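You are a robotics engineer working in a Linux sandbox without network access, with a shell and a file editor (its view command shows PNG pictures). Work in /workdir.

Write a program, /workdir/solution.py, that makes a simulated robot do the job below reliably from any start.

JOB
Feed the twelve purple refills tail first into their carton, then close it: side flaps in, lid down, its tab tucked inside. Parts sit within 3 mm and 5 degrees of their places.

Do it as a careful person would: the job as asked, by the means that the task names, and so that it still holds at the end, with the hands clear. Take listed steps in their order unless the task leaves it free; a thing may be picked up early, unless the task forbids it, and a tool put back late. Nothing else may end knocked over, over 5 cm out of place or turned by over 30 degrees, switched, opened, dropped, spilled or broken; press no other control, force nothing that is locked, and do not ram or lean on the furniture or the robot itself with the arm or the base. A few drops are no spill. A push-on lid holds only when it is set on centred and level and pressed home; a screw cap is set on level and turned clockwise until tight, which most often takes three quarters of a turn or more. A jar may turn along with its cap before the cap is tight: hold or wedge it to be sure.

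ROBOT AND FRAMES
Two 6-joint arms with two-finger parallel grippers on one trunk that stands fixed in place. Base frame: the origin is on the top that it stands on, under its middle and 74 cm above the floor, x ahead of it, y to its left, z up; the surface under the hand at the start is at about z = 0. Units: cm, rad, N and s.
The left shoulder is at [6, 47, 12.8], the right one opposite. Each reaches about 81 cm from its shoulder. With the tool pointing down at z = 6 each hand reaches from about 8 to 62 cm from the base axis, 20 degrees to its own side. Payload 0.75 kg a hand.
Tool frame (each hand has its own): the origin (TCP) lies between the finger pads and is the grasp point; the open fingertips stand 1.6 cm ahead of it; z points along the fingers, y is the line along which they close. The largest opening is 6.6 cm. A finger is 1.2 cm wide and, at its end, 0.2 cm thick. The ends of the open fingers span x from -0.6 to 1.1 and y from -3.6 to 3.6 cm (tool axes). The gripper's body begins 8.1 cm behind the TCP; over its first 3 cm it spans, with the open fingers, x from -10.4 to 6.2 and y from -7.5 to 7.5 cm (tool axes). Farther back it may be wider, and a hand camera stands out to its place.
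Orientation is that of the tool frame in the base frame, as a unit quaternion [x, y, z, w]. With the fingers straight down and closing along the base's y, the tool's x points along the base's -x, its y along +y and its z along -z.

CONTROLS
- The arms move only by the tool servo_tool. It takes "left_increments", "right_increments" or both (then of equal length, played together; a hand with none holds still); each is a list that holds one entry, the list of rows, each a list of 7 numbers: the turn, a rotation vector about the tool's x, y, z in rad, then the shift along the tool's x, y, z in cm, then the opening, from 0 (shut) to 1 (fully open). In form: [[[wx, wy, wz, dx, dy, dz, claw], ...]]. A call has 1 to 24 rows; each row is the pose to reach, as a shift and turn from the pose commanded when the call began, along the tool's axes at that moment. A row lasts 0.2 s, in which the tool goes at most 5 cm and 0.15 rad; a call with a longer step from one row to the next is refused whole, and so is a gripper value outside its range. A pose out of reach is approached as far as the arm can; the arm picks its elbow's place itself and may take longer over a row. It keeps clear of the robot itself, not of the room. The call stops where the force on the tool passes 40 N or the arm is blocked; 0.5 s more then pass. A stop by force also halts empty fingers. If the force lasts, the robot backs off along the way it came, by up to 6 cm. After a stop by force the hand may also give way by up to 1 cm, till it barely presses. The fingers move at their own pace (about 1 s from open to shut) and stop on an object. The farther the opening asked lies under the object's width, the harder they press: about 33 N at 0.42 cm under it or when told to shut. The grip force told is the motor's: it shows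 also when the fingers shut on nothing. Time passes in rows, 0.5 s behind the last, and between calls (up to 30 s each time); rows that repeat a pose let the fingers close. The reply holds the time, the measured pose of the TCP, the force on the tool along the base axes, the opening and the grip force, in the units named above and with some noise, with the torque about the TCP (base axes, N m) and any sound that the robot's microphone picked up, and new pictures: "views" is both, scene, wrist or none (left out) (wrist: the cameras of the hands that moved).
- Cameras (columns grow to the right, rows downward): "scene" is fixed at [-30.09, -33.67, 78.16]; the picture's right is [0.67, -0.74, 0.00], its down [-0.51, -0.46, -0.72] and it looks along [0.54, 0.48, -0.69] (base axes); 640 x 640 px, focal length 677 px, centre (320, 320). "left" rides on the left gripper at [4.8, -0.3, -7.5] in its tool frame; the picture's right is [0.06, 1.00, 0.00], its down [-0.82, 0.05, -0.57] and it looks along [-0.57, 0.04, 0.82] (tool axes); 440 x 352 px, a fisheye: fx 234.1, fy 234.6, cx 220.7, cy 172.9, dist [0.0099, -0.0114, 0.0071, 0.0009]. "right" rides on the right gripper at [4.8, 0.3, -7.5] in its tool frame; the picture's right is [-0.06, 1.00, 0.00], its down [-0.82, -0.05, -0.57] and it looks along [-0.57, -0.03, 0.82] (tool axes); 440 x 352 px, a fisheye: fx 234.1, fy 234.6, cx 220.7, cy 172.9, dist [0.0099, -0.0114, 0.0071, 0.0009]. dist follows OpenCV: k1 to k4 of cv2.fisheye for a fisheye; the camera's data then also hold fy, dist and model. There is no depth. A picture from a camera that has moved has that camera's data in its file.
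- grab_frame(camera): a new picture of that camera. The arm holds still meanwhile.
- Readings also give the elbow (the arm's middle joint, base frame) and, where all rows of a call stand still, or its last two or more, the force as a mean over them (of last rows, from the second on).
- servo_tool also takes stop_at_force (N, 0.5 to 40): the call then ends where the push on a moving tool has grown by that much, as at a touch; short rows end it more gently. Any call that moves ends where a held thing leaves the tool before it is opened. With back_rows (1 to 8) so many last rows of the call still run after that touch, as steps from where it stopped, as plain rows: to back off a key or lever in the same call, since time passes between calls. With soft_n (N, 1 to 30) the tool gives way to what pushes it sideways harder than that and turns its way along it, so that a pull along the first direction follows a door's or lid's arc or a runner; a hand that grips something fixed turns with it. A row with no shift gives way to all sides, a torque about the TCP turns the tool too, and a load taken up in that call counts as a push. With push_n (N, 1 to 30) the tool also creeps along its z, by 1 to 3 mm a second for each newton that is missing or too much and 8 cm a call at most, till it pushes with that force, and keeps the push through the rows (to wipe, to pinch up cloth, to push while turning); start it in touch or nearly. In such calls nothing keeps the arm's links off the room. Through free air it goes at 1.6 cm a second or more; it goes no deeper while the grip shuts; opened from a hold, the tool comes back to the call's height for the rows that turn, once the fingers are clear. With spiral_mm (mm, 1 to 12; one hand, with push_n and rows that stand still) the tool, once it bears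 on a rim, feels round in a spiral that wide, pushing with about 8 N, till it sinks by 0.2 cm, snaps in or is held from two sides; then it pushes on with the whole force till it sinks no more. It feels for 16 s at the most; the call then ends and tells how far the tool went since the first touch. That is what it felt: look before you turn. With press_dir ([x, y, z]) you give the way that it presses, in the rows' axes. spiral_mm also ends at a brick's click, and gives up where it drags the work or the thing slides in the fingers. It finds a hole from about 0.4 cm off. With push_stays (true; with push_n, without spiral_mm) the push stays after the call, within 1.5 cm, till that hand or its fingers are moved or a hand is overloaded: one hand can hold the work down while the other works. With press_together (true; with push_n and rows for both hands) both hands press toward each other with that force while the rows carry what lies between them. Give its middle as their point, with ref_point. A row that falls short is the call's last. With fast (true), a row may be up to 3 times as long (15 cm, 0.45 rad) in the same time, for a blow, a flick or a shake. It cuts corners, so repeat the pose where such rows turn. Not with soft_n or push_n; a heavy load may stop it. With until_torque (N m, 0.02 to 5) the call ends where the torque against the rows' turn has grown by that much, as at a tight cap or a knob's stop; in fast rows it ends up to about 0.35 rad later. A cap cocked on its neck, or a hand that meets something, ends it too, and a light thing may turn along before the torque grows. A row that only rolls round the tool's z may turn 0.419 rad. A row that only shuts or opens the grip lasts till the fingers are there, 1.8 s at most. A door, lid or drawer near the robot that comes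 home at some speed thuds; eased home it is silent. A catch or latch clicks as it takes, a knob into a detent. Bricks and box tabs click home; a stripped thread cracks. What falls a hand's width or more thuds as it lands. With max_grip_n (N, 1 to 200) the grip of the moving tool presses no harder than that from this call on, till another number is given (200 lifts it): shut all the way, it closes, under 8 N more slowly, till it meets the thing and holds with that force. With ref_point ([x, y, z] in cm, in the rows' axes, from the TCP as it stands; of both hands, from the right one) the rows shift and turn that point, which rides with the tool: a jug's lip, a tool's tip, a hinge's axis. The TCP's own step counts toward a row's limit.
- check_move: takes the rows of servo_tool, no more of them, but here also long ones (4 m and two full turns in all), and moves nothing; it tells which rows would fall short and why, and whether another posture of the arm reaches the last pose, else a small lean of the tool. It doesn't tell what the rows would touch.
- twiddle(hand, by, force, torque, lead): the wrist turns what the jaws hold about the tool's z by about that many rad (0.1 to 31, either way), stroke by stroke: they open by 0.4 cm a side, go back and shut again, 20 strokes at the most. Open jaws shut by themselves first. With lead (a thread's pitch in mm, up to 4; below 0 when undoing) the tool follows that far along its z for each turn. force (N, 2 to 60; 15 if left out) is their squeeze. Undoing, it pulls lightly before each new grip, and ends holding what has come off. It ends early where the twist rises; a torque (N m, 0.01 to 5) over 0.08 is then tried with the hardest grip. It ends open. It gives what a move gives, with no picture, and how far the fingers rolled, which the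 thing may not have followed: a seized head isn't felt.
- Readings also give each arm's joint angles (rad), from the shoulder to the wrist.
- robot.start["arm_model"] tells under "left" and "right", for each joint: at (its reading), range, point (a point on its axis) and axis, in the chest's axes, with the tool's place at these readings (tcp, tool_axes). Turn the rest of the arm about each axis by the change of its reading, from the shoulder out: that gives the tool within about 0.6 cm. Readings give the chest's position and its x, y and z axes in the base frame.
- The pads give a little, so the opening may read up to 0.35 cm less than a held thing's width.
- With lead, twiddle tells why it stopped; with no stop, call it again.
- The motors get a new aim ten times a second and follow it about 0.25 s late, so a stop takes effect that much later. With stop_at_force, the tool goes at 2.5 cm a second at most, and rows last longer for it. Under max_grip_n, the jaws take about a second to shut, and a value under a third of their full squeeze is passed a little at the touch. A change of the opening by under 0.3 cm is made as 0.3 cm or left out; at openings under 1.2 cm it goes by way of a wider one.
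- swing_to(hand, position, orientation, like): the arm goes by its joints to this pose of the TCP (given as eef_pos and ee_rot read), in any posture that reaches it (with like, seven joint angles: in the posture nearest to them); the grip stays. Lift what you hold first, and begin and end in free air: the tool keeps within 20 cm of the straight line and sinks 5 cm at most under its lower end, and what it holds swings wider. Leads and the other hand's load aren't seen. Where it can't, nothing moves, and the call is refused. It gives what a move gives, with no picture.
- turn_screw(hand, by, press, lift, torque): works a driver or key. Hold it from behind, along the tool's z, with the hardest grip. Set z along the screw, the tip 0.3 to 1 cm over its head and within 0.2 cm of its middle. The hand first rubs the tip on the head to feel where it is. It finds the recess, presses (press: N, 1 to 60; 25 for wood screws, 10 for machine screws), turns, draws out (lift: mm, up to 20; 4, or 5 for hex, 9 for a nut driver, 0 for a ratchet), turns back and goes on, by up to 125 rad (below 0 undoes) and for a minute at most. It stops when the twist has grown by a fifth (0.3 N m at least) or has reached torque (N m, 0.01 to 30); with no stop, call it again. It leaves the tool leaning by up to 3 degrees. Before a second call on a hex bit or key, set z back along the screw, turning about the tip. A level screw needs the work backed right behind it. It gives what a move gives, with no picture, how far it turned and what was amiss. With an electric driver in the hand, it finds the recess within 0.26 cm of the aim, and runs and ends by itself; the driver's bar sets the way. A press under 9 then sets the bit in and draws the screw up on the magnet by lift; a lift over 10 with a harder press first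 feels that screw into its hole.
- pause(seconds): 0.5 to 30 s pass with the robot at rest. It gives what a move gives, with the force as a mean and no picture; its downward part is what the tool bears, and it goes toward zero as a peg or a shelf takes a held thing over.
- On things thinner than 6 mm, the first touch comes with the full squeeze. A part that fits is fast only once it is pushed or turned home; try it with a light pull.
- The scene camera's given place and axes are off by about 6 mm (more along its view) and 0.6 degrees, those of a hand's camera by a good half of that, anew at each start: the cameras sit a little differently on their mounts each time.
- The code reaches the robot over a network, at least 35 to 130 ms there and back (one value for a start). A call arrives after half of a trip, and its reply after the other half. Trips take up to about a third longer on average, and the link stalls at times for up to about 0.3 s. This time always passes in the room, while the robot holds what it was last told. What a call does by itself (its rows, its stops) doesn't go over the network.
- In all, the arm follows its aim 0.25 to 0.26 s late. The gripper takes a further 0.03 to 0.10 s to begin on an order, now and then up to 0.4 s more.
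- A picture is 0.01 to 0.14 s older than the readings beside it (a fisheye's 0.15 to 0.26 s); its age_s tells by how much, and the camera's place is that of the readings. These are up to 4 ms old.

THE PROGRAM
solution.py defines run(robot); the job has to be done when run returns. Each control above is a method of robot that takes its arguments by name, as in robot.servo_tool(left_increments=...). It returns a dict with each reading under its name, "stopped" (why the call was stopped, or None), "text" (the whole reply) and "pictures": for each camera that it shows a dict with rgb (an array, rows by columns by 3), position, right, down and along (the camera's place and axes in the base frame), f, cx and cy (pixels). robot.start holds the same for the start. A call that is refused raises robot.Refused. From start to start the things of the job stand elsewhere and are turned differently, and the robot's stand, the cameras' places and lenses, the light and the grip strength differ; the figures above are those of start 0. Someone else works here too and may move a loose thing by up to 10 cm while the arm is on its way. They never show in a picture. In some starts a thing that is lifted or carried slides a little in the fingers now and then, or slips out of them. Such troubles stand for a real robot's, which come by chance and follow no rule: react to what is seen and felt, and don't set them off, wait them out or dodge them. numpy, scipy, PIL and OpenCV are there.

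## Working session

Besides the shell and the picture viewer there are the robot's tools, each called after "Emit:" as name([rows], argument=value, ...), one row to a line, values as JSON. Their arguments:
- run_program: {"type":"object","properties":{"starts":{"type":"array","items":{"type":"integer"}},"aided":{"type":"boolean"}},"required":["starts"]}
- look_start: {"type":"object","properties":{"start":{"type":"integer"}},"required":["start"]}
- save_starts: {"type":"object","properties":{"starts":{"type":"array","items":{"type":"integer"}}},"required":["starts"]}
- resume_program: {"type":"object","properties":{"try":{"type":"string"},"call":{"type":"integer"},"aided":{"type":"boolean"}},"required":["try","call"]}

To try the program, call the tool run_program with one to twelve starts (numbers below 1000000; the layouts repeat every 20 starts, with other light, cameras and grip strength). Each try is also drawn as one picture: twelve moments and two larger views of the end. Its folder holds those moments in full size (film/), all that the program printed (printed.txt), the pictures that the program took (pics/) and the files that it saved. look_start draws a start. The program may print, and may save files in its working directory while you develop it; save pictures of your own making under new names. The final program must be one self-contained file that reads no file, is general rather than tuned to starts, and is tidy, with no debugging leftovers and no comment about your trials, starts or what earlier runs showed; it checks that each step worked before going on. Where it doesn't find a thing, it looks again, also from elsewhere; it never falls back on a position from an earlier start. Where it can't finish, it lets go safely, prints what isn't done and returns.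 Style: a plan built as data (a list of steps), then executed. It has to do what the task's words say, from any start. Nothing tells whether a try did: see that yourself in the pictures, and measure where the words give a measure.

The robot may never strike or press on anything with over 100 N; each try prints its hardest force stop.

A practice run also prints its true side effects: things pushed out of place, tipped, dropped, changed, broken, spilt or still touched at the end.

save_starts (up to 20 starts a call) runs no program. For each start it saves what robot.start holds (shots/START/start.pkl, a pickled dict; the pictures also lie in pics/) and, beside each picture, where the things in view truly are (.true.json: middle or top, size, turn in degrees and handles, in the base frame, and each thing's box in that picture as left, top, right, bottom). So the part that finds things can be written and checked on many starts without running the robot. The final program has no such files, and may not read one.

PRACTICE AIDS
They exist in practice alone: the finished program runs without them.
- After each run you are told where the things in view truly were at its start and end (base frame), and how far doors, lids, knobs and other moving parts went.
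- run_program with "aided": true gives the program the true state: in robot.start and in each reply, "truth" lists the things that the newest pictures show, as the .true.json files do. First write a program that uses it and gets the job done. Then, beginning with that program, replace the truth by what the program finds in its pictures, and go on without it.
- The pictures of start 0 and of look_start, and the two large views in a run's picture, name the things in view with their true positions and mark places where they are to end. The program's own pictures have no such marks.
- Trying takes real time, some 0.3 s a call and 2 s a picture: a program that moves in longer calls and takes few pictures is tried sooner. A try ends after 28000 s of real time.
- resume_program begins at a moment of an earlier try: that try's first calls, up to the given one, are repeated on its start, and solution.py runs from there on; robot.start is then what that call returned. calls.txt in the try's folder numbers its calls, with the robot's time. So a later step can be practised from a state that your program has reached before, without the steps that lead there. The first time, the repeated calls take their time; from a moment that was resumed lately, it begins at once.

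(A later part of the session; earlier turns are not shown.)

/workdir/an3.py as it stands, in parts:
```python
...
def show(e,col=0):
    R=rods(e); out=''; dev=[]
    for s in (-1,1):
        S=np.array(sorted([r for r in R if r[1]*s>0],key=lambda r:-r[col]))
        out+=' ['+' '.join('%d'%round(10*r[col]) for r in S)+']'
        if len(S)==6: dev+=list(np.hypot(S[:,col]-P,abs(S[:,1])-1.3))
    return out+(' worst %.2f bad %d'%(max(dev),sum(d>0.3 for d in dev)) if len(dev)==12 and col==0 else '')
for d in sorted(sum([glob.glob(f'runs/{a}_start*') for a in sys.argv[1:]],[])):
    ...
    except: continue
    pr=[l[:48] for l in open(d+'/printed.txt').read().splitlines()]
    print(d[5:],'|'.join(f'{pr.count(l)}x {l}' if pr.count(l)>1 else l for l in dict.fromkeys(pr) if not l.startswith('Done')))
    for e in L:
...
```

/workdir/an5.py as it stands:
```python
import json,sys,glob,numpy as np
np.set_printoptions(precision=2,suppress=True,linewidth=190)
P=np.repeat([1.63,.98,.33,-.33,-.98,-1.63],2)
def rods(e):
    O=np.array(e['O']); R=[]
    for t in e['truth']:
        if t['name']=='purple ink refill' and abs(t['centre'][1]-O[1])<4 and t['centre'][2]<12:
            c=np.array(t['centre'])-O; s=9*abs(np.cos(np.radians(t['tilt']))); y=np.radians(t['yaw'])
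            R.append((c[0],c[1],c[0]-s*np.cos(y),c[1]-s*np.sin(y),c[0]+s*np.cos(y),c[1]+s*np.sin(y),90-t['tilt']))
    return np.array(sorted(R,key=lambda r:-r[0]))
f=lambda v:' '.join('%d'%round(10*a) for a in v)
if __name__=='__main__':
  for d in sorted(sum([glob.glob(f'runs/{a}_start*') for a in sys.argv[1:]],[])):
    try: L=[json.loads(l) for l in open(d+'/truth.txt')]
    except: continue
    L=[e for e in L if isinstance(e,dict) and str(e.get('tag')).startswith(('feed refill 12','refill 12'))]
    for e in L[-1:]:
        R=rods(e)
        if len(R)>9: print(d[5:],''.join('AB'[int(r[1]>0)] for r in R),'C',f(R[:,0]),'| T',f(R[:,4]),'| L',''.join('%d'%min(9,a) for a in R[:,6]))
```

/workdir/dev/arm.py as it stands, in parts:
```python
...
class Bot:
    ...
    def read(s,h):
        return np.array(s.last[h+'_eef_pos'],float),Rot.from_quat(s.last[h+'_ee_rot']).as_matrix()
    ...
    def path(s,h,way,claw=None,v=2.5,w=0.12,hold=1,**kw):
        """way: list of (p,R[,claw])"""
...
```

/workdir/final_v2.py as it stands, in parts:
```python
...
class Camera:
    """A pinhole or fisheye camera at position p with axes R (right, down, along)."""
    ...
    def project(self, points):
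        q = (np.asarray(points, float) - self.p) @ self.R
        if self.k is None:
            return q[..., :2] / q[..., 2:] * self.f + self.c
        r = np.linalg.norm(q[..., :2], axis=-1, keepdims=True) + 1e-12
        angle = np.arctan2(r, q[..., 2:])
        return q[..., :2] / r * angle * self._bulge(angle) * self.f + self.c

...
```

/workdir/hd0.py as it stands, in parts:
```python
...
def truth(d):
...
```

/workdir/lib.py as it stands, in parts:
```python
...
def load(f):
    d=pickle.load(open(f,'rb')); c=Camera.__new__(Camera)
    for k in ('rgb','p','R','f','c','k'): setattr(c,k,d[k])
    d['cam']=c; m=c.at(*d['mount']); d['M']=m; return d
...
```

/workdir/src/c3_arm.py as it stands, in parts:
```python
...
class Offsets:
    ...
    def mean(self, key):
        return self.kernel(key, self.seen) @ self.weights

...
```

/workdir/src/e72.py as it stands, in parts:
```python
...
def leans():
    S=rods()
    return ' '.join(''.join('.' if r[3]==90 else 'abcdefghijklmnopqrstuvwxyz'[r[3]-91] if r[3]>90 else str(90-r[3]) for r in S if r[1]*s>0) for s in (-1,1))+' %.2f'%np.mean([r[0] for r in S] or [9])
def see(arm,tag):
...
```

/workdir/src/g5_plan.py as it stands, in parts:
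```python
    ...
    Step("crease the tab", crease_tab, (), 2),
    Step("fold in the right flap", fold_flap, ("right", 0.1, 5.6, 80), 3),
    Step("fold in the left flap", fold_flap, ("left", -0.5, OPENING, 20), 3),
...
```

```bash
cd /workdir && cat > an7.py <<'E'
import json,sys,glob,numpy as np
from an5 import *
def rods2(e):
    R=rods(e)
    O=np.array(e['O']); piv=[t['pivot'] for t in e['truth'] if t['name'].endswith('lid')]
    return R
def dev(R):
    if len(R)!=12 or (R[:,1]>0).sum()!=6: return ''
    D=[]
    for s in(-1,1):
        S=R[R[:,1]*s>0]; D+=list(np.hypot(S[:,0]-P[::2],abs(S[:,1])-1.3))
    return 'worst %.2f bad %d'%(max(D),sum(d>.3 for d in D))
def line(R): return ' '.join((''.join('AB'[int(r[1]>0)] for r in R),'C',f(R[:,0]),'| T',f(R[:,4]),'| L',''.join('%d'%min(9,a) if a>=0 else 'abcdefghi'[min(8,int(-a)-1)] for a in R[:,6]),'y',''.join('%d'%max(0,round(abs(a)*10-10)) for a in R[:,1]),dev(R)))
def lean(R): return ''.join('%d'%min(9,a) if a>=0 else 'abcdefghi'[min(8,int(-a)-1)] for a in R[:,6])
if __name__=='__main__':
  for d in sorted(sum([glob.glob(f'runs/{a}_start*') for a in sys.argv[1:]],[])):
    try: L=[json.loads(l) for l in open(d+'/truth.txt')]
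    except: continue
    pr=[l[:60] for l in open(d+'/printed.txt').read().splitlines()]
    print(d[5:],'|'.join(f'{pr.count(l)}x {l}' if pr.count(l)>1 else l for l in dict.fromkeys(pr) if not l.startswith('Done')))
    k=[i for i,e in enumerate(L) if e['tag']=='feed refill 12']
    k=k[-1] if k else 0
    R0=rods(L[k]); print('  fill',line(R0)) if len(R0) else 0
    full=[e for e in L[k+1:] if len(rods(e))==12]
    if full: print('  last',line(rods(full[-1])),full[-1]['tag'][-9:])
    out=[];prev=None
    for e in L[k+1:]:
        R=rods(e)
        lid=[t['now'] for t in e['truth'] if t['name'].endswith('lid')]
        if len(R) and lean(R)!=prev: out.append('%s%.0f:%s'%(e['tag'].replace('== ','').replace('fold in the ','')[:2],lid[0] if lid else -1,lean(R))); prev=lean(R)
    print('    ',' '.join(out))
E
python3 an7.py 151
```

```text
151_start1384 lef1 lid0 rig1 tuc83
  fill ABABABABBABA C 17 16 11 11 5 4 -2 -2 -8 -9 -14 -17 | T 14 13 6 8 0 -1 -7 -7 -13 -14 -19 -20 | L 223233333332 y 231213131230 worst 0.31 bad 1
  last ABABABBABABA C 18 17 11 11 5 5 -1 -2 -7 -8 -13 -15 | T 15 14 6 8 0 0 -6 -7 -12 -13 -18 -20 | L 223233333333 y 232213321230 worst 0.34 bad 3 ight flap
     cr117:223233333333 le117:22233334433 gl103:22233333333 fi76:22233334433 sl43:22233333333 sl42:223333334 fi28:223333344 fi29:23344 le8:23334 pr0:23344
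151_start6000 lef1 lid0 rig1 tuc83
  fill ABBAABBAABAB C 18 17 12 11 5 5 0 -2 -7 -7 -14 -14 | T 15 14 9 6 0 0 -5 -8 -13 -13 -20 -20 | L 222333344444 y 323230322223 worst 0.34 bad 2
  last ABBABABAABBA C 18 18 12 11 6 5 0 -2 -7 -7 -13 -14 | T 15 15 9 6 1 0 -5 -8 -13 -13 -19 -20 | L 222333344444 y 322203322231 worst 0.40 bad 4 ight flap
     cr121:222333344444 le121:22233344444 gl43:2223334444 sl39:233444 fi30:344 fi10:34 pr0:33
151_start6021 lef1 lid0 rig1 tuc83
  fill ABABABABABBA C 19 16 12 11 5 5 -2 -2 -7 -8 -17 -18 | T 16 13 7 8 0 0 -7 -7 -12 -13 -20 -20 | L 223233333321 y 131323230312 worst 0.66 bad 2
  last ABABABABABBA C 18 16 11 11 5 5 -2 -2 -7 -9 -14 -19 | T 15 13 6 8 0 0 -7 -7 -11 -14 -19 -20 | L 223233333331 y 323232310203 worst 0.57 bad 2 glide
     cr120:223233333321 ri120:223233333331 le119:223233334331 gl74:223233333331 fi74:22323333331 gl40:2223333331 sl41:23333330 fi30:23333430 fi30:333430 fi11:33430 fi5:33330 le5:33430 pr0:33433
151_start6042 lef1 lid0 rig1 tuc83
  fill ABABABBABABA C 17 16 10 10 4 4 -2 -3 -8 -10 -15 -16 | T 14 11 5 5 -1 -1 -7 -8 -13 -15 -20 -21 | L 233333333333 y 222323222232 worst 0.21 bad 0
  last ABABBABABABA C 17 17 11 11 5 4 -1 -3 -7 -9 -14 -15 | T 14 12 6 6 0 -1 -6 -8 -12 -14 -19 -20 | L 233333333333 y 312223122232 worst 0.30 bad 1 ight flap
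     cr121:233333333333 le120:23334334433 gl102:23334343333 gl76:23334443333 gl55:23334443334 gl41:23334343334 sl41:23334444434 sl40:2344334 fi30:2344434 fi31:43 fi31:434 fi23:44 fi14:33 fi4:43
151_start6063 lef1 lid0 rig1 tuc83
  fill ABABABABABAB C 18 17 11 11 5 4 -2 -2 -8 -8 -15 -15 | T 15 14 6 8 0 -1 -7 -7 -13 -13 -21 -20 | L 223233333343 y 313230223122 worst 0.31 bad 1
  last ABABABABABAB C 18 17 11 11 5 5 -2 -2 -8 -8 -15 -15 | T 15 14 6 8 0 0 -7 -7 -13 -13 -21 -20 | L 223233333343 y 313230323122 worst 0.34 bad 1 ight flap
     cr120:223233333334 ri120:223233333343 le119:22233333343 gl102:22233333434 fi75:22233333334 gl58:22233333434 gl43:22233333343 sl42:22233333444 sl41:23333444 fi38:23333443 fi33:3444 fi32:344 fi11:34 pr0:33
151_start6085 lef1 lid0 rig1 tuc83
  fill ABABABABBABA C 18 16 11 11 5 5 -2 -2 -8 -9 -14 -15 | T 15 13 6 8 0 0 -7 -7 -13 -14 -19 -20 | L 223233333333 y 323231221413 worst 0.30 bad 1
  last ABABBAABBABA C 18 16 11 11 5 4 -2 -2 -8 -9 -14 -15 | T 15 13 8 8 1 0 -7 -6 -12 -13 -19 -20 | L 222233333333 y 413104211404 worst 0.38 bad 2 fingers
     cr121:222333333333 ri121:223233333333 le121:222333333333 gl73:223233333333 fi73:222233333333 gl58:23233333333 sl41:33333333 fi30:3333 fi12:3344 fi2:3333
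151_start6107 lef1 lid0 rig1 tuc83
  fill ABABBABABABA C 19 18 12 11 5 4 1 -3 -7 -8 -12 -15 | T 17 15 7 8 0 -1 -4 -9 -13 -13 -20 -21 | L 123233344354 y 323224032413 worst 0.74 bad 2
  last ABABBABABABA C 19 18 12 12 6 3 2 -3 -6 -9 -12 -17 | T 17 16 9 10 1 0 -3 -8 -11 -14 -18 -22 | L 112132333343 y 323224032413 worst 0.73 bad 3 ight flap
     cr120:11213233433 ri120:112132333343 le119:11132333343 gl41:11132333243 sl42:12323243 fi28:12333243 fi24:334
151_start6129 lef1 lid0 rig1 tuc83
  fill ABBABABABABA C 19 17 12 11 5 4 0 -2 -7 -8 -15 -16 | T 16 14 9 6 0 -1 -5 -7 -13 -13 -20 -21 | L 222333334333 y 322324131323 worst 0.39 bad 2
  last ABBABABABABA C 18 18 12 11 5 4 0 -3 -7 -8 -13 -14 | T 16 15 9 6 0 -1 -5 -8 -13 -13 -19 -20 | L 122333334344 y 322333232333 worst 0.34 bad 2 glide
     cr115:222333334344 gl101:122333334344 gl75:12233334344 sl42:133333344 fi35:13333344 fi27:3334 fi19:3344 fi8:334 fi8:333 pr0:334
151_start6151 lef1 lid0 rig1 tuc83
  fill ABABABABABBA C 18 16 12 10 5 4 -1 -2 -8 -8 -14 -16 | T 15 13 7 7 0 -1 -6 -7 -13 -13 -19 -21 | L 223233333333 y 232223222320 worst 0.30 bad 1
  last ABABABABBABA C 19 17 12 11 6 5 -1 -1 -7 -8 -13 -16 | T 16 14 7 8 1 0 -6 -6 -12 -13 -18 -21 | L 223233333333 y 222223223220 worst 0.40 bad 2 ight flap
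     cr120:223233333333 le120:22233333333 sl41:2233333333 fi26:233333 fi10:233444 fi8:233333
151_start6176 lef1 lid0 rig1 tuc83
  fill ABBABABABABA C 18 17 11 10 5 4 -1 -3 -7 -9 -14 -15 | T 15 14 8 5 0 -1 -6 -8 -12 -14 -19 -21 | L 222333333334 y 322313130323 worst 0.41 bad 2
  last ABBABABABABA C 18 17 12 10 6 4 0 -3 -7 -9 -13 -15 | T 15 14 9 5 1 -1 -5 -8 -12 -14 -18 -21 | L 222333333334 y 222322221232 worst 0.34 bad 3 ight flap
     cr124:222333333334 le124:22233333334 gl99:22233332222 gl58:22233332223 gl37:22233333223 sl37:2333233 fi26:2333333 fi25:33
```

```bash
cd /workdir && cat > an8.py <<'E'
import json,sys,glob,numpy as np
from an5 import *
def ordered(R):
    A=R[R[:,1]<0]; B=R[R[:,1]>0]
    if len(A)!=6 or len(B)!=6: return None
    return np.array([r for k in range(6) for r in ((A[k],B[k]) if k%2==0 else (B[k],A[k]))])
def shift(e):
    O=np.array(e['O']); c=[np.array(t['centre'])-O for t in e['truth'] if t['name']=='purple ink refill carton']
    p=[np.array(t['pivot'])-O-[2.1,0,0] for t in e['truth'] if t['name'].endswith('lid')]
    return (c[0][:2] if c else np.zeros(2)),(p[0][:2] if p else np.zeros(2))
if __name__=='__main__':
  S={};G=[]
  for d in sorted(sum([glob.glob(f'runs/{a}_start*') for a in sys.argv[1:]],[])):
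    try: L=[json.loads(l) for l in open(d+'/truth.txt')]
    except: continue
    k=[i for i,e in enumerate(L) if e['tag']=='feed refill 12']
    if not k: continue
    for e in L[k[-1]:]:
        R=ordered(rods(e))
        if R is None: continue
        tag='fill' if e['tag'].startswith('feed') else 'creased' if 'crease' in e['tag'] else 'later'
        S.setdefault(tag,[]).append((R,shift(e)))
    M=[ordered(rods(e)) for e in L[k[-1]:]]; M=[m for m in M if m is not None]
    if M:
        m=np.mean(M,0); G.append(m)
        print(d[9:],len(M),'dx',' '.join('%3d'%round(100*v) for v in m[:,0]-P),' y',' '.join('%3d'%round(100*v) for v in abs(m[:,1])),' worst %.2f'%np.hypot(m[:,0]-P,abs(m[:,1])-1.3).max())
  for tag,v in S.items():
    M=np.array([a for a,b in v]); print(tag,len(v),'carton',np.mean([b[0] for a,b in v],0),'pivot',np.mean([b[1] for a,b in v],0))
    print('  dx',(M[:,:,0]-P).mean(0)); print('  y ',abs(M[:,:,1]).mean(0)); print('  T ',M[:,:,4].mean(0)); print('  H ',M[:,:,2].mean(0))
  G=np.array(G); ys=abs(G[:,0::2,1])+abs(G[:,1::2,1]); c=G[:,0::2,0]-G[:,1::2,0]; s=G[:,1:-1:2,0]-G[:,2::2,0]
  for lo,hi in((0,2.25),(2.25,2.35),(2.35,2.45),(2.45,2.53),(2.53,2.7)):
    m=(ys>=lo)&(ys<hi); m[:,0]=False; m2=m[:,:-1]
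    if m.any(): print('ysum',lo,hi,m.sum(),'c %.2f'%c[m].mean(),'next s %.2f'%(s[m2].mean() if m2.any() else 0),'prev s %.2f'%s[m[:,1:]].mean())
E
python3 an8.py 151; cat runs/151_start6021/fill.txt | tail -4;  cat runs/151_start6107/fill.txt | tail -8; grep low runs/151_start6107/held.txt
```

```text
start1384 4 dx  15   4  12  12  17   9  20  13  10  20  30   8  y 120 130 120 118 110 130 130 118 120 110 130 100  worst 0.31
start6000 4 dx  17  15  22  12  17  24  33  13  28  28  30  23  y 130 120 123 125 130 100 130 120 120 120 130 112  worst 0.39
start6021 7 dx  26   4  12  16  17  17  19  13  28  17  14 -18  y 123 126 126 123 126 124 121 126  74 126 106 124  worst 0.62
start6042 4 dx   7  -1   9   4   7  14  20   3   5  26  20   5  y 127 112 123 120 127 123 112 120 120 120 130 120  worst 0.27
start6063 4 dx  17   7  12  12  17  14  13  13  18  18  18  13  y 130 110 120 130 130 100 120 122 130 115 120 120  worst 0.33
start6085 8 dx  18   2  18  13  16  21  19  17   9  22  27  13  y 125 118 124 124 129 115 124 114 130 120 111 125  worst 0.33
start6107 2 dx  27  17  17  22   2  22  48   3  13  33  43   3  y 130 120 120 130 140 120  75 130 140 120 110 130  worst 0.73
start6129 6 dx  19  12  22   9   4  17  33   5  18  30  30  16  y 130 120 120 130 132 125 118 127 127 118 128 127  worst 0.35
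start6151 4 dx  20   4   9  22  19  14  20  23  18  20  30   3  y 120 123 120 120 120 130 120 120 120 130 120  92  worst 0.38
start6176 4 dx  17   7  19   2   7  24  30   3   8  28  30  13  y 123 120 120 130 127 118 118 127 123 107 127 123  worst 0.36
fill 10 carton [0. 0.] pivot [-0.09 -0.01]
  dx [0.18 0.03 0.12 0.13 0.13 0.13 0.21 0.11 0.15 0.22 0.19 0.06]
  y  [1.25 1.22 1.23 1.23 1.27 1.18 1.16 1.22 1.22 1.16 1.2  1.2 ]
  T  [ 1.51  1.33  0.77  0.64 -0.01 -0.01 -0.59 -0.72 -1.32 -1.27 -1.94 -2.06]
  H  [ 2.11  1.99  1.43  1.58  0.93  0.93  0.35  0.28 -0.34 -0.25 -0.94 -1.08]
creased 18 carton [0. 0.] pivot [-0.08 -0.06]
  dx [0.17 0.07 0.16 0.1  0.13 0.19 0.25 0.12 0.16 0.24 0.29 0.09]
  y  [1.24 1.2  1.22 1.24 1.24 1.2  1.23 1.2  1.16 1.21 1.24 1.13]
  T  [ 1.49  1.37  0.81  0.61 -0.01  0.05 -0.55 -0.7  -1.31 -1.24 -1.83 -2.05]
  H  [ 2.11  2.03  1.47  1.55  0.92  0.99  0.39  0.28 -0.34 -0.24 -0.86 -1.04]
later 19 carton [0. 0.] pivot [-0.06 -0.07]
  dx [0.2  0.08 0.17 0.14 0.13 0.19 0.25 0.11 0.17 0.24 0.27 0.07]
  y  [1.27 1.19 1.21 1.26 1.29 1.18 1.18 1.23 1.17 1.19 1.16 1.22]
  T  [ 1.54  1.4   0.84  0.67  0.01  0.06 -0.55 -0.7  -1.29 -1.24 -1.87 -2.01]
  H  [ 2.11  2.01  1.46  1.57  0.92  0.98  0.38  0.25 -0.33 -0.25 -0.85 -1.11]
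ysum 0 2.25 3 c 0.28 next s 0.61 prev s 0.48
ysum 2.25 2.35 7 c 0.05 next s 0.61 prev s 0.61
ysum 2.35 2.45 14 c 0.03 next s 0.65 prev s 0.60
ysum 2.45 2.53 22 c 0.05 next s 0.62 prev s 0.60
ysum 2.53 2.7 4 c -0.10 next s 0.48 prev s 0.69
304 9 c-0+0 18 16 11 11 5 4 -1 -2 -8 L233334444 y322231120
340 10 c-0+1 19 16 11 11 5 4 -1 -2 -7 -10 L2333344444 y1313231303
382 11 c-1+1 18 15 11 10 4 4 -2 -2 -8 -9 -14 L22323343444 y13132323031
412 12 c-1+1 19 16 12 11 5 5 -2 -2 -7 -8 -17 -18 L223233333321 y131323230312
185 5 c-0-1 18 16 11 9 4 L34444 y31231
216 6 c-0+1 18 16 11 10 5 2 L344444 y233102
245 7 c-0+1 18 16 11 10 5 3 -3 L3444445 y2331020
274 8 c-0+1 18 16 11 10 4 4 -1 -3 L33344444 y23321301
308 9 c-0-1 18 17 11 10 4 4 -1 -3 -8 L333444444 y312332031
339 10 c-0-1 18 16 11 10 4 4 -1 -3 -9 -10 L3334444444 y3223220222
370 11 c-1+0 17 15 10 9 3 3 -2 -4 -10 -11 -16 L33344444444 y22322202220
403 12 c-1+0 19 18 12 11 5 4 1 -3 -7 -8 -12 -15 L123233344354 y323224032413
49 feed refill 1 l low [ 0.03 -0.1  -0.12] 89
88 feed refill 2 r low [ 0.04 -0.07 -0.12] 88
115 feed refill 3 r low [ 0.03  0.08 -0.03] 88
144 feed refill 4 l low [-0.   -0.01 -0.13] 88
173 feed refill 5 l low [ 0.06 -0.2  -0.05] 88
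205 feed refill 6 r low [ 0.02  0.15 -0.11] 88
235 feed refill 7 r low [ 0.    0.11 -0.04] 88
265 feed refill 8 l low [ 0.01  0.   -0.1 ] 88
292 feed refill 9 l low [ 0.02 -0.08  0.01] 88
329 feed refill 10 r low [-0.    0.   -0.09] 88
359 feed refill 11 r low [-0.06  0.05 -0.05] 88
389 feed refill 12 l low [ 0.02 -0.15  0.01] 88
```

```bash
cd /workdir && cat > an9.py <<'E'
import json,sys,glob,numpy as np
from an5 import *
def order(R,n,seq):
    A=list(R[R[:,1]<0]); B=list(R[R[:,1]>0]); s=seq[:n]
    if len(A)!=s.count('A') or len(B)!=s.count('B'): return None
    return np.array([(A if ch=='A' else B).pop(0) for ch in s])
seq=sys.argv[1]; S={}
for d in sorted(sum([glob.glob(f'runs/{a}_start*') for a in sys.argv[2:]],[])):
    try: L=[json.loads(l) for l in open(d+'/truth.txt')]
    except: continue
    for e in L:
        t=e['tag']; n=int(t.split()[-1]) if t.startswith('feed') else 12
        R=rods(e); R=order(R,n,seq) if len(R) else None
        if R is None: continue
        S.setdefault(n if t.startswith('feed') else 13 if 'crease' in t else 14,[]).append(R)
g=lambda v:' '.join('%4d'%round(100*a) for a in v)
for n in sorted(S):
    M=np.array(S[n]); k=M.shape[1]
    print('%2d(%2d) dx'%(n,len(M)),g(M[:,:,0].mean(0)-P[:k]).ljust(60),'L',' '.join('%.1f'%a for a in M[:,:,6].mean(0)))
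for n in (8,10,11,12,14):
    if n in S: M=np.array(S[n]); print('%2d     y '%n,g(abs(M[:,:,1]).mean(0)).ljust(60),'sd',g(abs(M[:,:,1]).std(0)))
if 14 in S: print('       sd',g(np.array(S[14])[:,:,0].std(0)))
E
python3 an9.py ABBAABBAABBA 151
```

```text
 1(10) dx  -19                                                         L 2.4
 2(10) dx    5  -20                                                    L 3.4 3.9
 3(10) dx    5  -14    3                                               L 3.4 3.7 3.8
 4(10) dx   11   -9   12  -13                                          L 2.9 3.6 3.6 4.0
 5(10) dx   12   -4   13   -3   11                                     L 2.7 3.4 3.4 3.7 3.6
 6(10) dx   13   -4   14    2   17   -9                                L 2.6 3.1 3.1 3.6 3.6 4.1
 7(10) dx   14   -3   14    4   16   -3    9                           L 2.6 3.1 3.1 3.6 3.6 3.9 4.0
 8(10) dx   16   -2   13    7   10    5   16   -3                      L 2.6 3.0 3.0 3.5 3.5 3.8 3.8 4.1
 9(10) dx   16   -1   11    7   10    3   16    2   14                 L 2.6 3.0 3.0 3.5 3.5 3.8 3.8 4.1 4.6
10(10) dx   15   -3   10    4    8    5   12    6   17   -4            L 2.5 2.8 2.8 3.6 3.5 3.8 3.8 3.9 3.9 4.2
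11(10) dx   10   -7    5    1    3    4   10    4    9    4   22       L 2.5 2.7 2.7 3.4 3.4 3.6 3.6 3.9 3.9 4.0 3.9
12(10) dx   18    3   12   13   13   13   21   11   15   22   19    6  L 1.9 2.1 2.1 3.0 3.0 3.0 3.0 3.2 3.1 3.3 3.2 3.1
13(18) dx   17    7   16   10   13   19   25   12   16   24   29    9  L 2.0 2.1 2.1 3.0 3.0 3.0 3.0 3.1 3.1 3.2 3.1 3.2
14(19) dx   20    8   17   14   13   19   25   11   17   24   27    7  L 1.9 2.0 2.0 2.9 2.9 3.0 3.0 3.1 3.2 3.2 3.3 2.9
 8     y   121  122  124  121  121  116  113  112                      sd    7   10    7    7    7    9   13    7
10     y   118  125  126  118  121  120  117  113  115  113            sd    6    7    5    7    5   10   17    9   16   10
11     y   117  128  130  116  116  124  121  113  113  119  119       sd    5    6    0    5    7   10   14    9   15    8    9
12     y   125  122  123  123  127  118  116  122  122  116  120  120  sd    7    6    5    8    9   12   17    6   19    9    8   11
14     y   127  119  121  126  129  118  118  123  117  119  116  122  sd    6    6    6    5    8   10   12    8   22    6   12   12
       sd    5    7    5    5    7    4   10    6    8    7    7   15
```

```bash
cd /workdir && python3 - <<'E'
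import json,glob,numpy as np
for d in sorted(glob.glob('runs/151_start*')):
    L=[json.loads(l) for l in open(d+'/truth.txt')]
    for e in L:
        if e['tag'] in('feed refill 10','feed refill 12','== fold in the right flap'):
            O=np.array(e['O']); T=[(t['centre'][0]-O[0],t['centre'][1]-O[1],(t['yaw']+90)%180-90,t['tilt']) for t in e['truth'] if t['name']=='purple ink refill' and abs(t['centre'][1]-O[1])<4]
            print(d[14:],e['tag'][-4:],' A',' '.join('%3d'%t[2] for t in sorted(T,reverse=True) if t[1]<0).ljust(24),' B',' '.join('%3d'%t[2] for t in sorted(T,reverse=True) if t[1]>0))
e=[e for e in L if e['tag']=='feed refill 12'][0]
print([t for t in e['truth'] if 'refill' in t['name']][:3]); print({t['name'] for t in e['truth']})
E
```

```text
1384 l 10  A  -8   4  -7   6  -1       B  -1   7  -3   1  -2
1384 l 12  A  -7   5  -8   4  -4   6   B   0  10  -3   1  -7   0
1384 flap  A  -8   4  -8   4  -5   5   B  -1   9  -4   0  -8   0
6000 l 10  A   0   6  -2   7   4       B  -2   6  -8   3  -8
6000 l 12  A  -1   4  -1   3  -3   7   B  -3   1  -8   0  -9   1
6000 flap  A  -3   3  -2   1  -5   6   B  -5  -1  -9  -1 -10  -1
6021 l 10  A   0   7  -1   4  -5       B   1   2  -3   9  -8
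6021 l 12  A  -1   7  -2   1 -11   6   B   0   1  -2   9  -3   8
6021 flap  A  -2   6  -3   0 -12   6   B  -1   1  -3   8  -3   7
6042 l 10  A  -4   9  -1   8   4       B  -5   1  -7   2  -9
6042 l 12  A  -4   7  -1   4  -5   3   B  -4   1  -3   5 -10   1
6042 flap  A  -5   6  -2   4  -6   2   B  -5   0  -5   4 -11   0
6063 l 10  A  -3   4  -2   7   0       B  -4   2  -3   7  -6
6063 l 12  A  -3   5  -1   7  -1   4   B  -3   3  -6   6  -6   1
6063 flap  A  -1   5  -1   8  -2   4   B  -4   3  -7   6  -6   1
6085 l 10  A  -1  -1   0  14   2       B  -3   1 -16   0 -11
6085 l 12  A  -1   4  -1   8  -1   5   B  -3   0  -9   1  -5   6
6085 flap  A  -2  10  -1   7  -2   4   B  -3   0  -9   1  -6   5
6107 l 10  A  -3   1 -10   3  -5       B  -2   0  -3   6  -5
6107 l 12  A  -3   0  -1   0   0   0   B   1   2   1  12   0   7
6107 flap  A  -4   2  -3  -1  -3  -2   B  -2   2   0  12   0   6
6129 l 10  A  -4   3  -6   3  -1       B   0   5  -1  10  -6
6129 l 12  A  -6   0  -1   0  -2  -1   B   0   8   0   9  -8   1
6129 flap  A  -6  -1  -2  -2  -3  -1   B  -1   9  -1   8  -9   0
6151 l 10  A  -2  11   1  10   1       B   1   8   1  10  -4
6151 l 12  A  -2   8  -4   8  -1  -4   B   0   9   0  11  -2   7
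6151 flap  A  -3   7  -6   6  -2   2   B  -1   8  -1  10  -3   6
6176 l 10  A  -4   0  -8   2  -6       B  -2   1  -8   2  -5
6176 l 12  A  -6   0  -6   0  -7   0   B  -3   1  -6   5 -10   1
6176 flap  A  -8  -1  -8  -1  -9  -2   B  -4   0  -7   4 -12   0
[{'name': 'purple ink refill', 'centre': [17.9, 4.2, 10.5], 'size': [18.0, 2.7, 0.4], 'yaw': 173.0, 'tilt': 87, 'foot_top_z': [1.5, 19.5]}, {'name': 'purple ink refill', 'centre': [17.3, 4.2, 10.5], 'size': [18.0, 2.7, 0.4], 'yaw': 180.0, 'tilt': 86, 'foot_top_z': [1.5, 19.5]}, {'name': 'purple ink refill', 'centre': [19.2, 4.2, 10.5], 'size': [18.0, 2.7, 0.4], 'yaw': 174.0, 'tilt': 87, 'foot_top_z': [1.5, 19.5]}]
{'purple ink refill', 'purple ink carton left flap', 'purple ink carton tuck tab', 'purple ink carton right flap', 'purple ink carton lid'}
```

```bash
cd /workdir && grep -h -o -E "(slipped out|hold no refill|has swung|board has moved|caught at the mouth|does not slide down|not got onto the flap|does not find the board|make out its fingers)" runs/*/printed.txt | sort | uniq -c; grep -l -E "slipped out|hold no refill|board has moved" runs/*/printed.txt | tr '\n' ' '; echo; grep -h "== crease" runs/15[01]*/ob.txt runs/149*/ob.txt | grep -o -E "lid[0-9]+|tuc[0-9]+" | paste - - | tr '\n' ' '; python3 - <<'E'
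import pickle,glob,cv2,numpy as np,sys
sys.path.insert(0,'.')
import final_v2 as F
def cam(d):
    c=F.Camera.__new__(F.Camera); c.__dict__.update({k:d[k] for k in('rgb','p','R','f','c','k')}); return c
rows=[]
for r in ('151_start1384','151_start6021','151_start6107','151_start6176'):
    ims=[]
    for f in sorted(glob.glob(f'runs/{r}/*_tab*.pkl')):
        c=cam(pickle.load(open(f,'rb'))); u,v=c.project([3.8,0,23]).astype(int); h=45 if c.k is None else 90
        im=cv2.copyMakeBorder(c.rgb,200,200,200,200,cv2.BORDER_CONSTANT)[v+200-h:v+200+h,u+200-h:u+200+h]
        ims.append(cv2.resize(im,(240,240),interpolation=cv2.INTER_CUBIC))
    rows.append(np.hstack(ims[:5]))
cv2.imwrite('v.png',np.vstack(rows)[...,::-1])
E
```

```text
      8 board has moved
    170 caught at the mouth
      9 does not find the board
      5 has swung
     11 hold no refill
runs/041_start245/printed.txt runs/041_start367/printed.txt runs/041_start633/printed.txt runs/041_start896/printed.txt runs/043_start633/printed.txt runs/045_start1747/printed.txt runs/047_start1021/printed.txt runs/093_start1384/printed.txt runs/144_start1384/printed.txt 
lid116	tuc40 lid125	tuc52 lid117	tuc43 lid117	tuc52 lid116	tuc48 lid117	tuc48 lid121	tuc47 lid118	tuc52 lid125	tuc48 lid117	tuc41 lid121	tuc53 lid120	tuc51 lid121	tuc53 lid120	tuc53 lid121	tuc50 lid120	tuc56 lid115	tuc40 lid120	tuc51 lid124	tuc48 lid119	tuc53 lid123	tuc51 lid122	tuc49 lid122	tuc51 lid115	tuc43 lid119	tuc52 lid120	tuc53 lid119	tuc52 lid119	tuc51 lid131	tuc12 
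```

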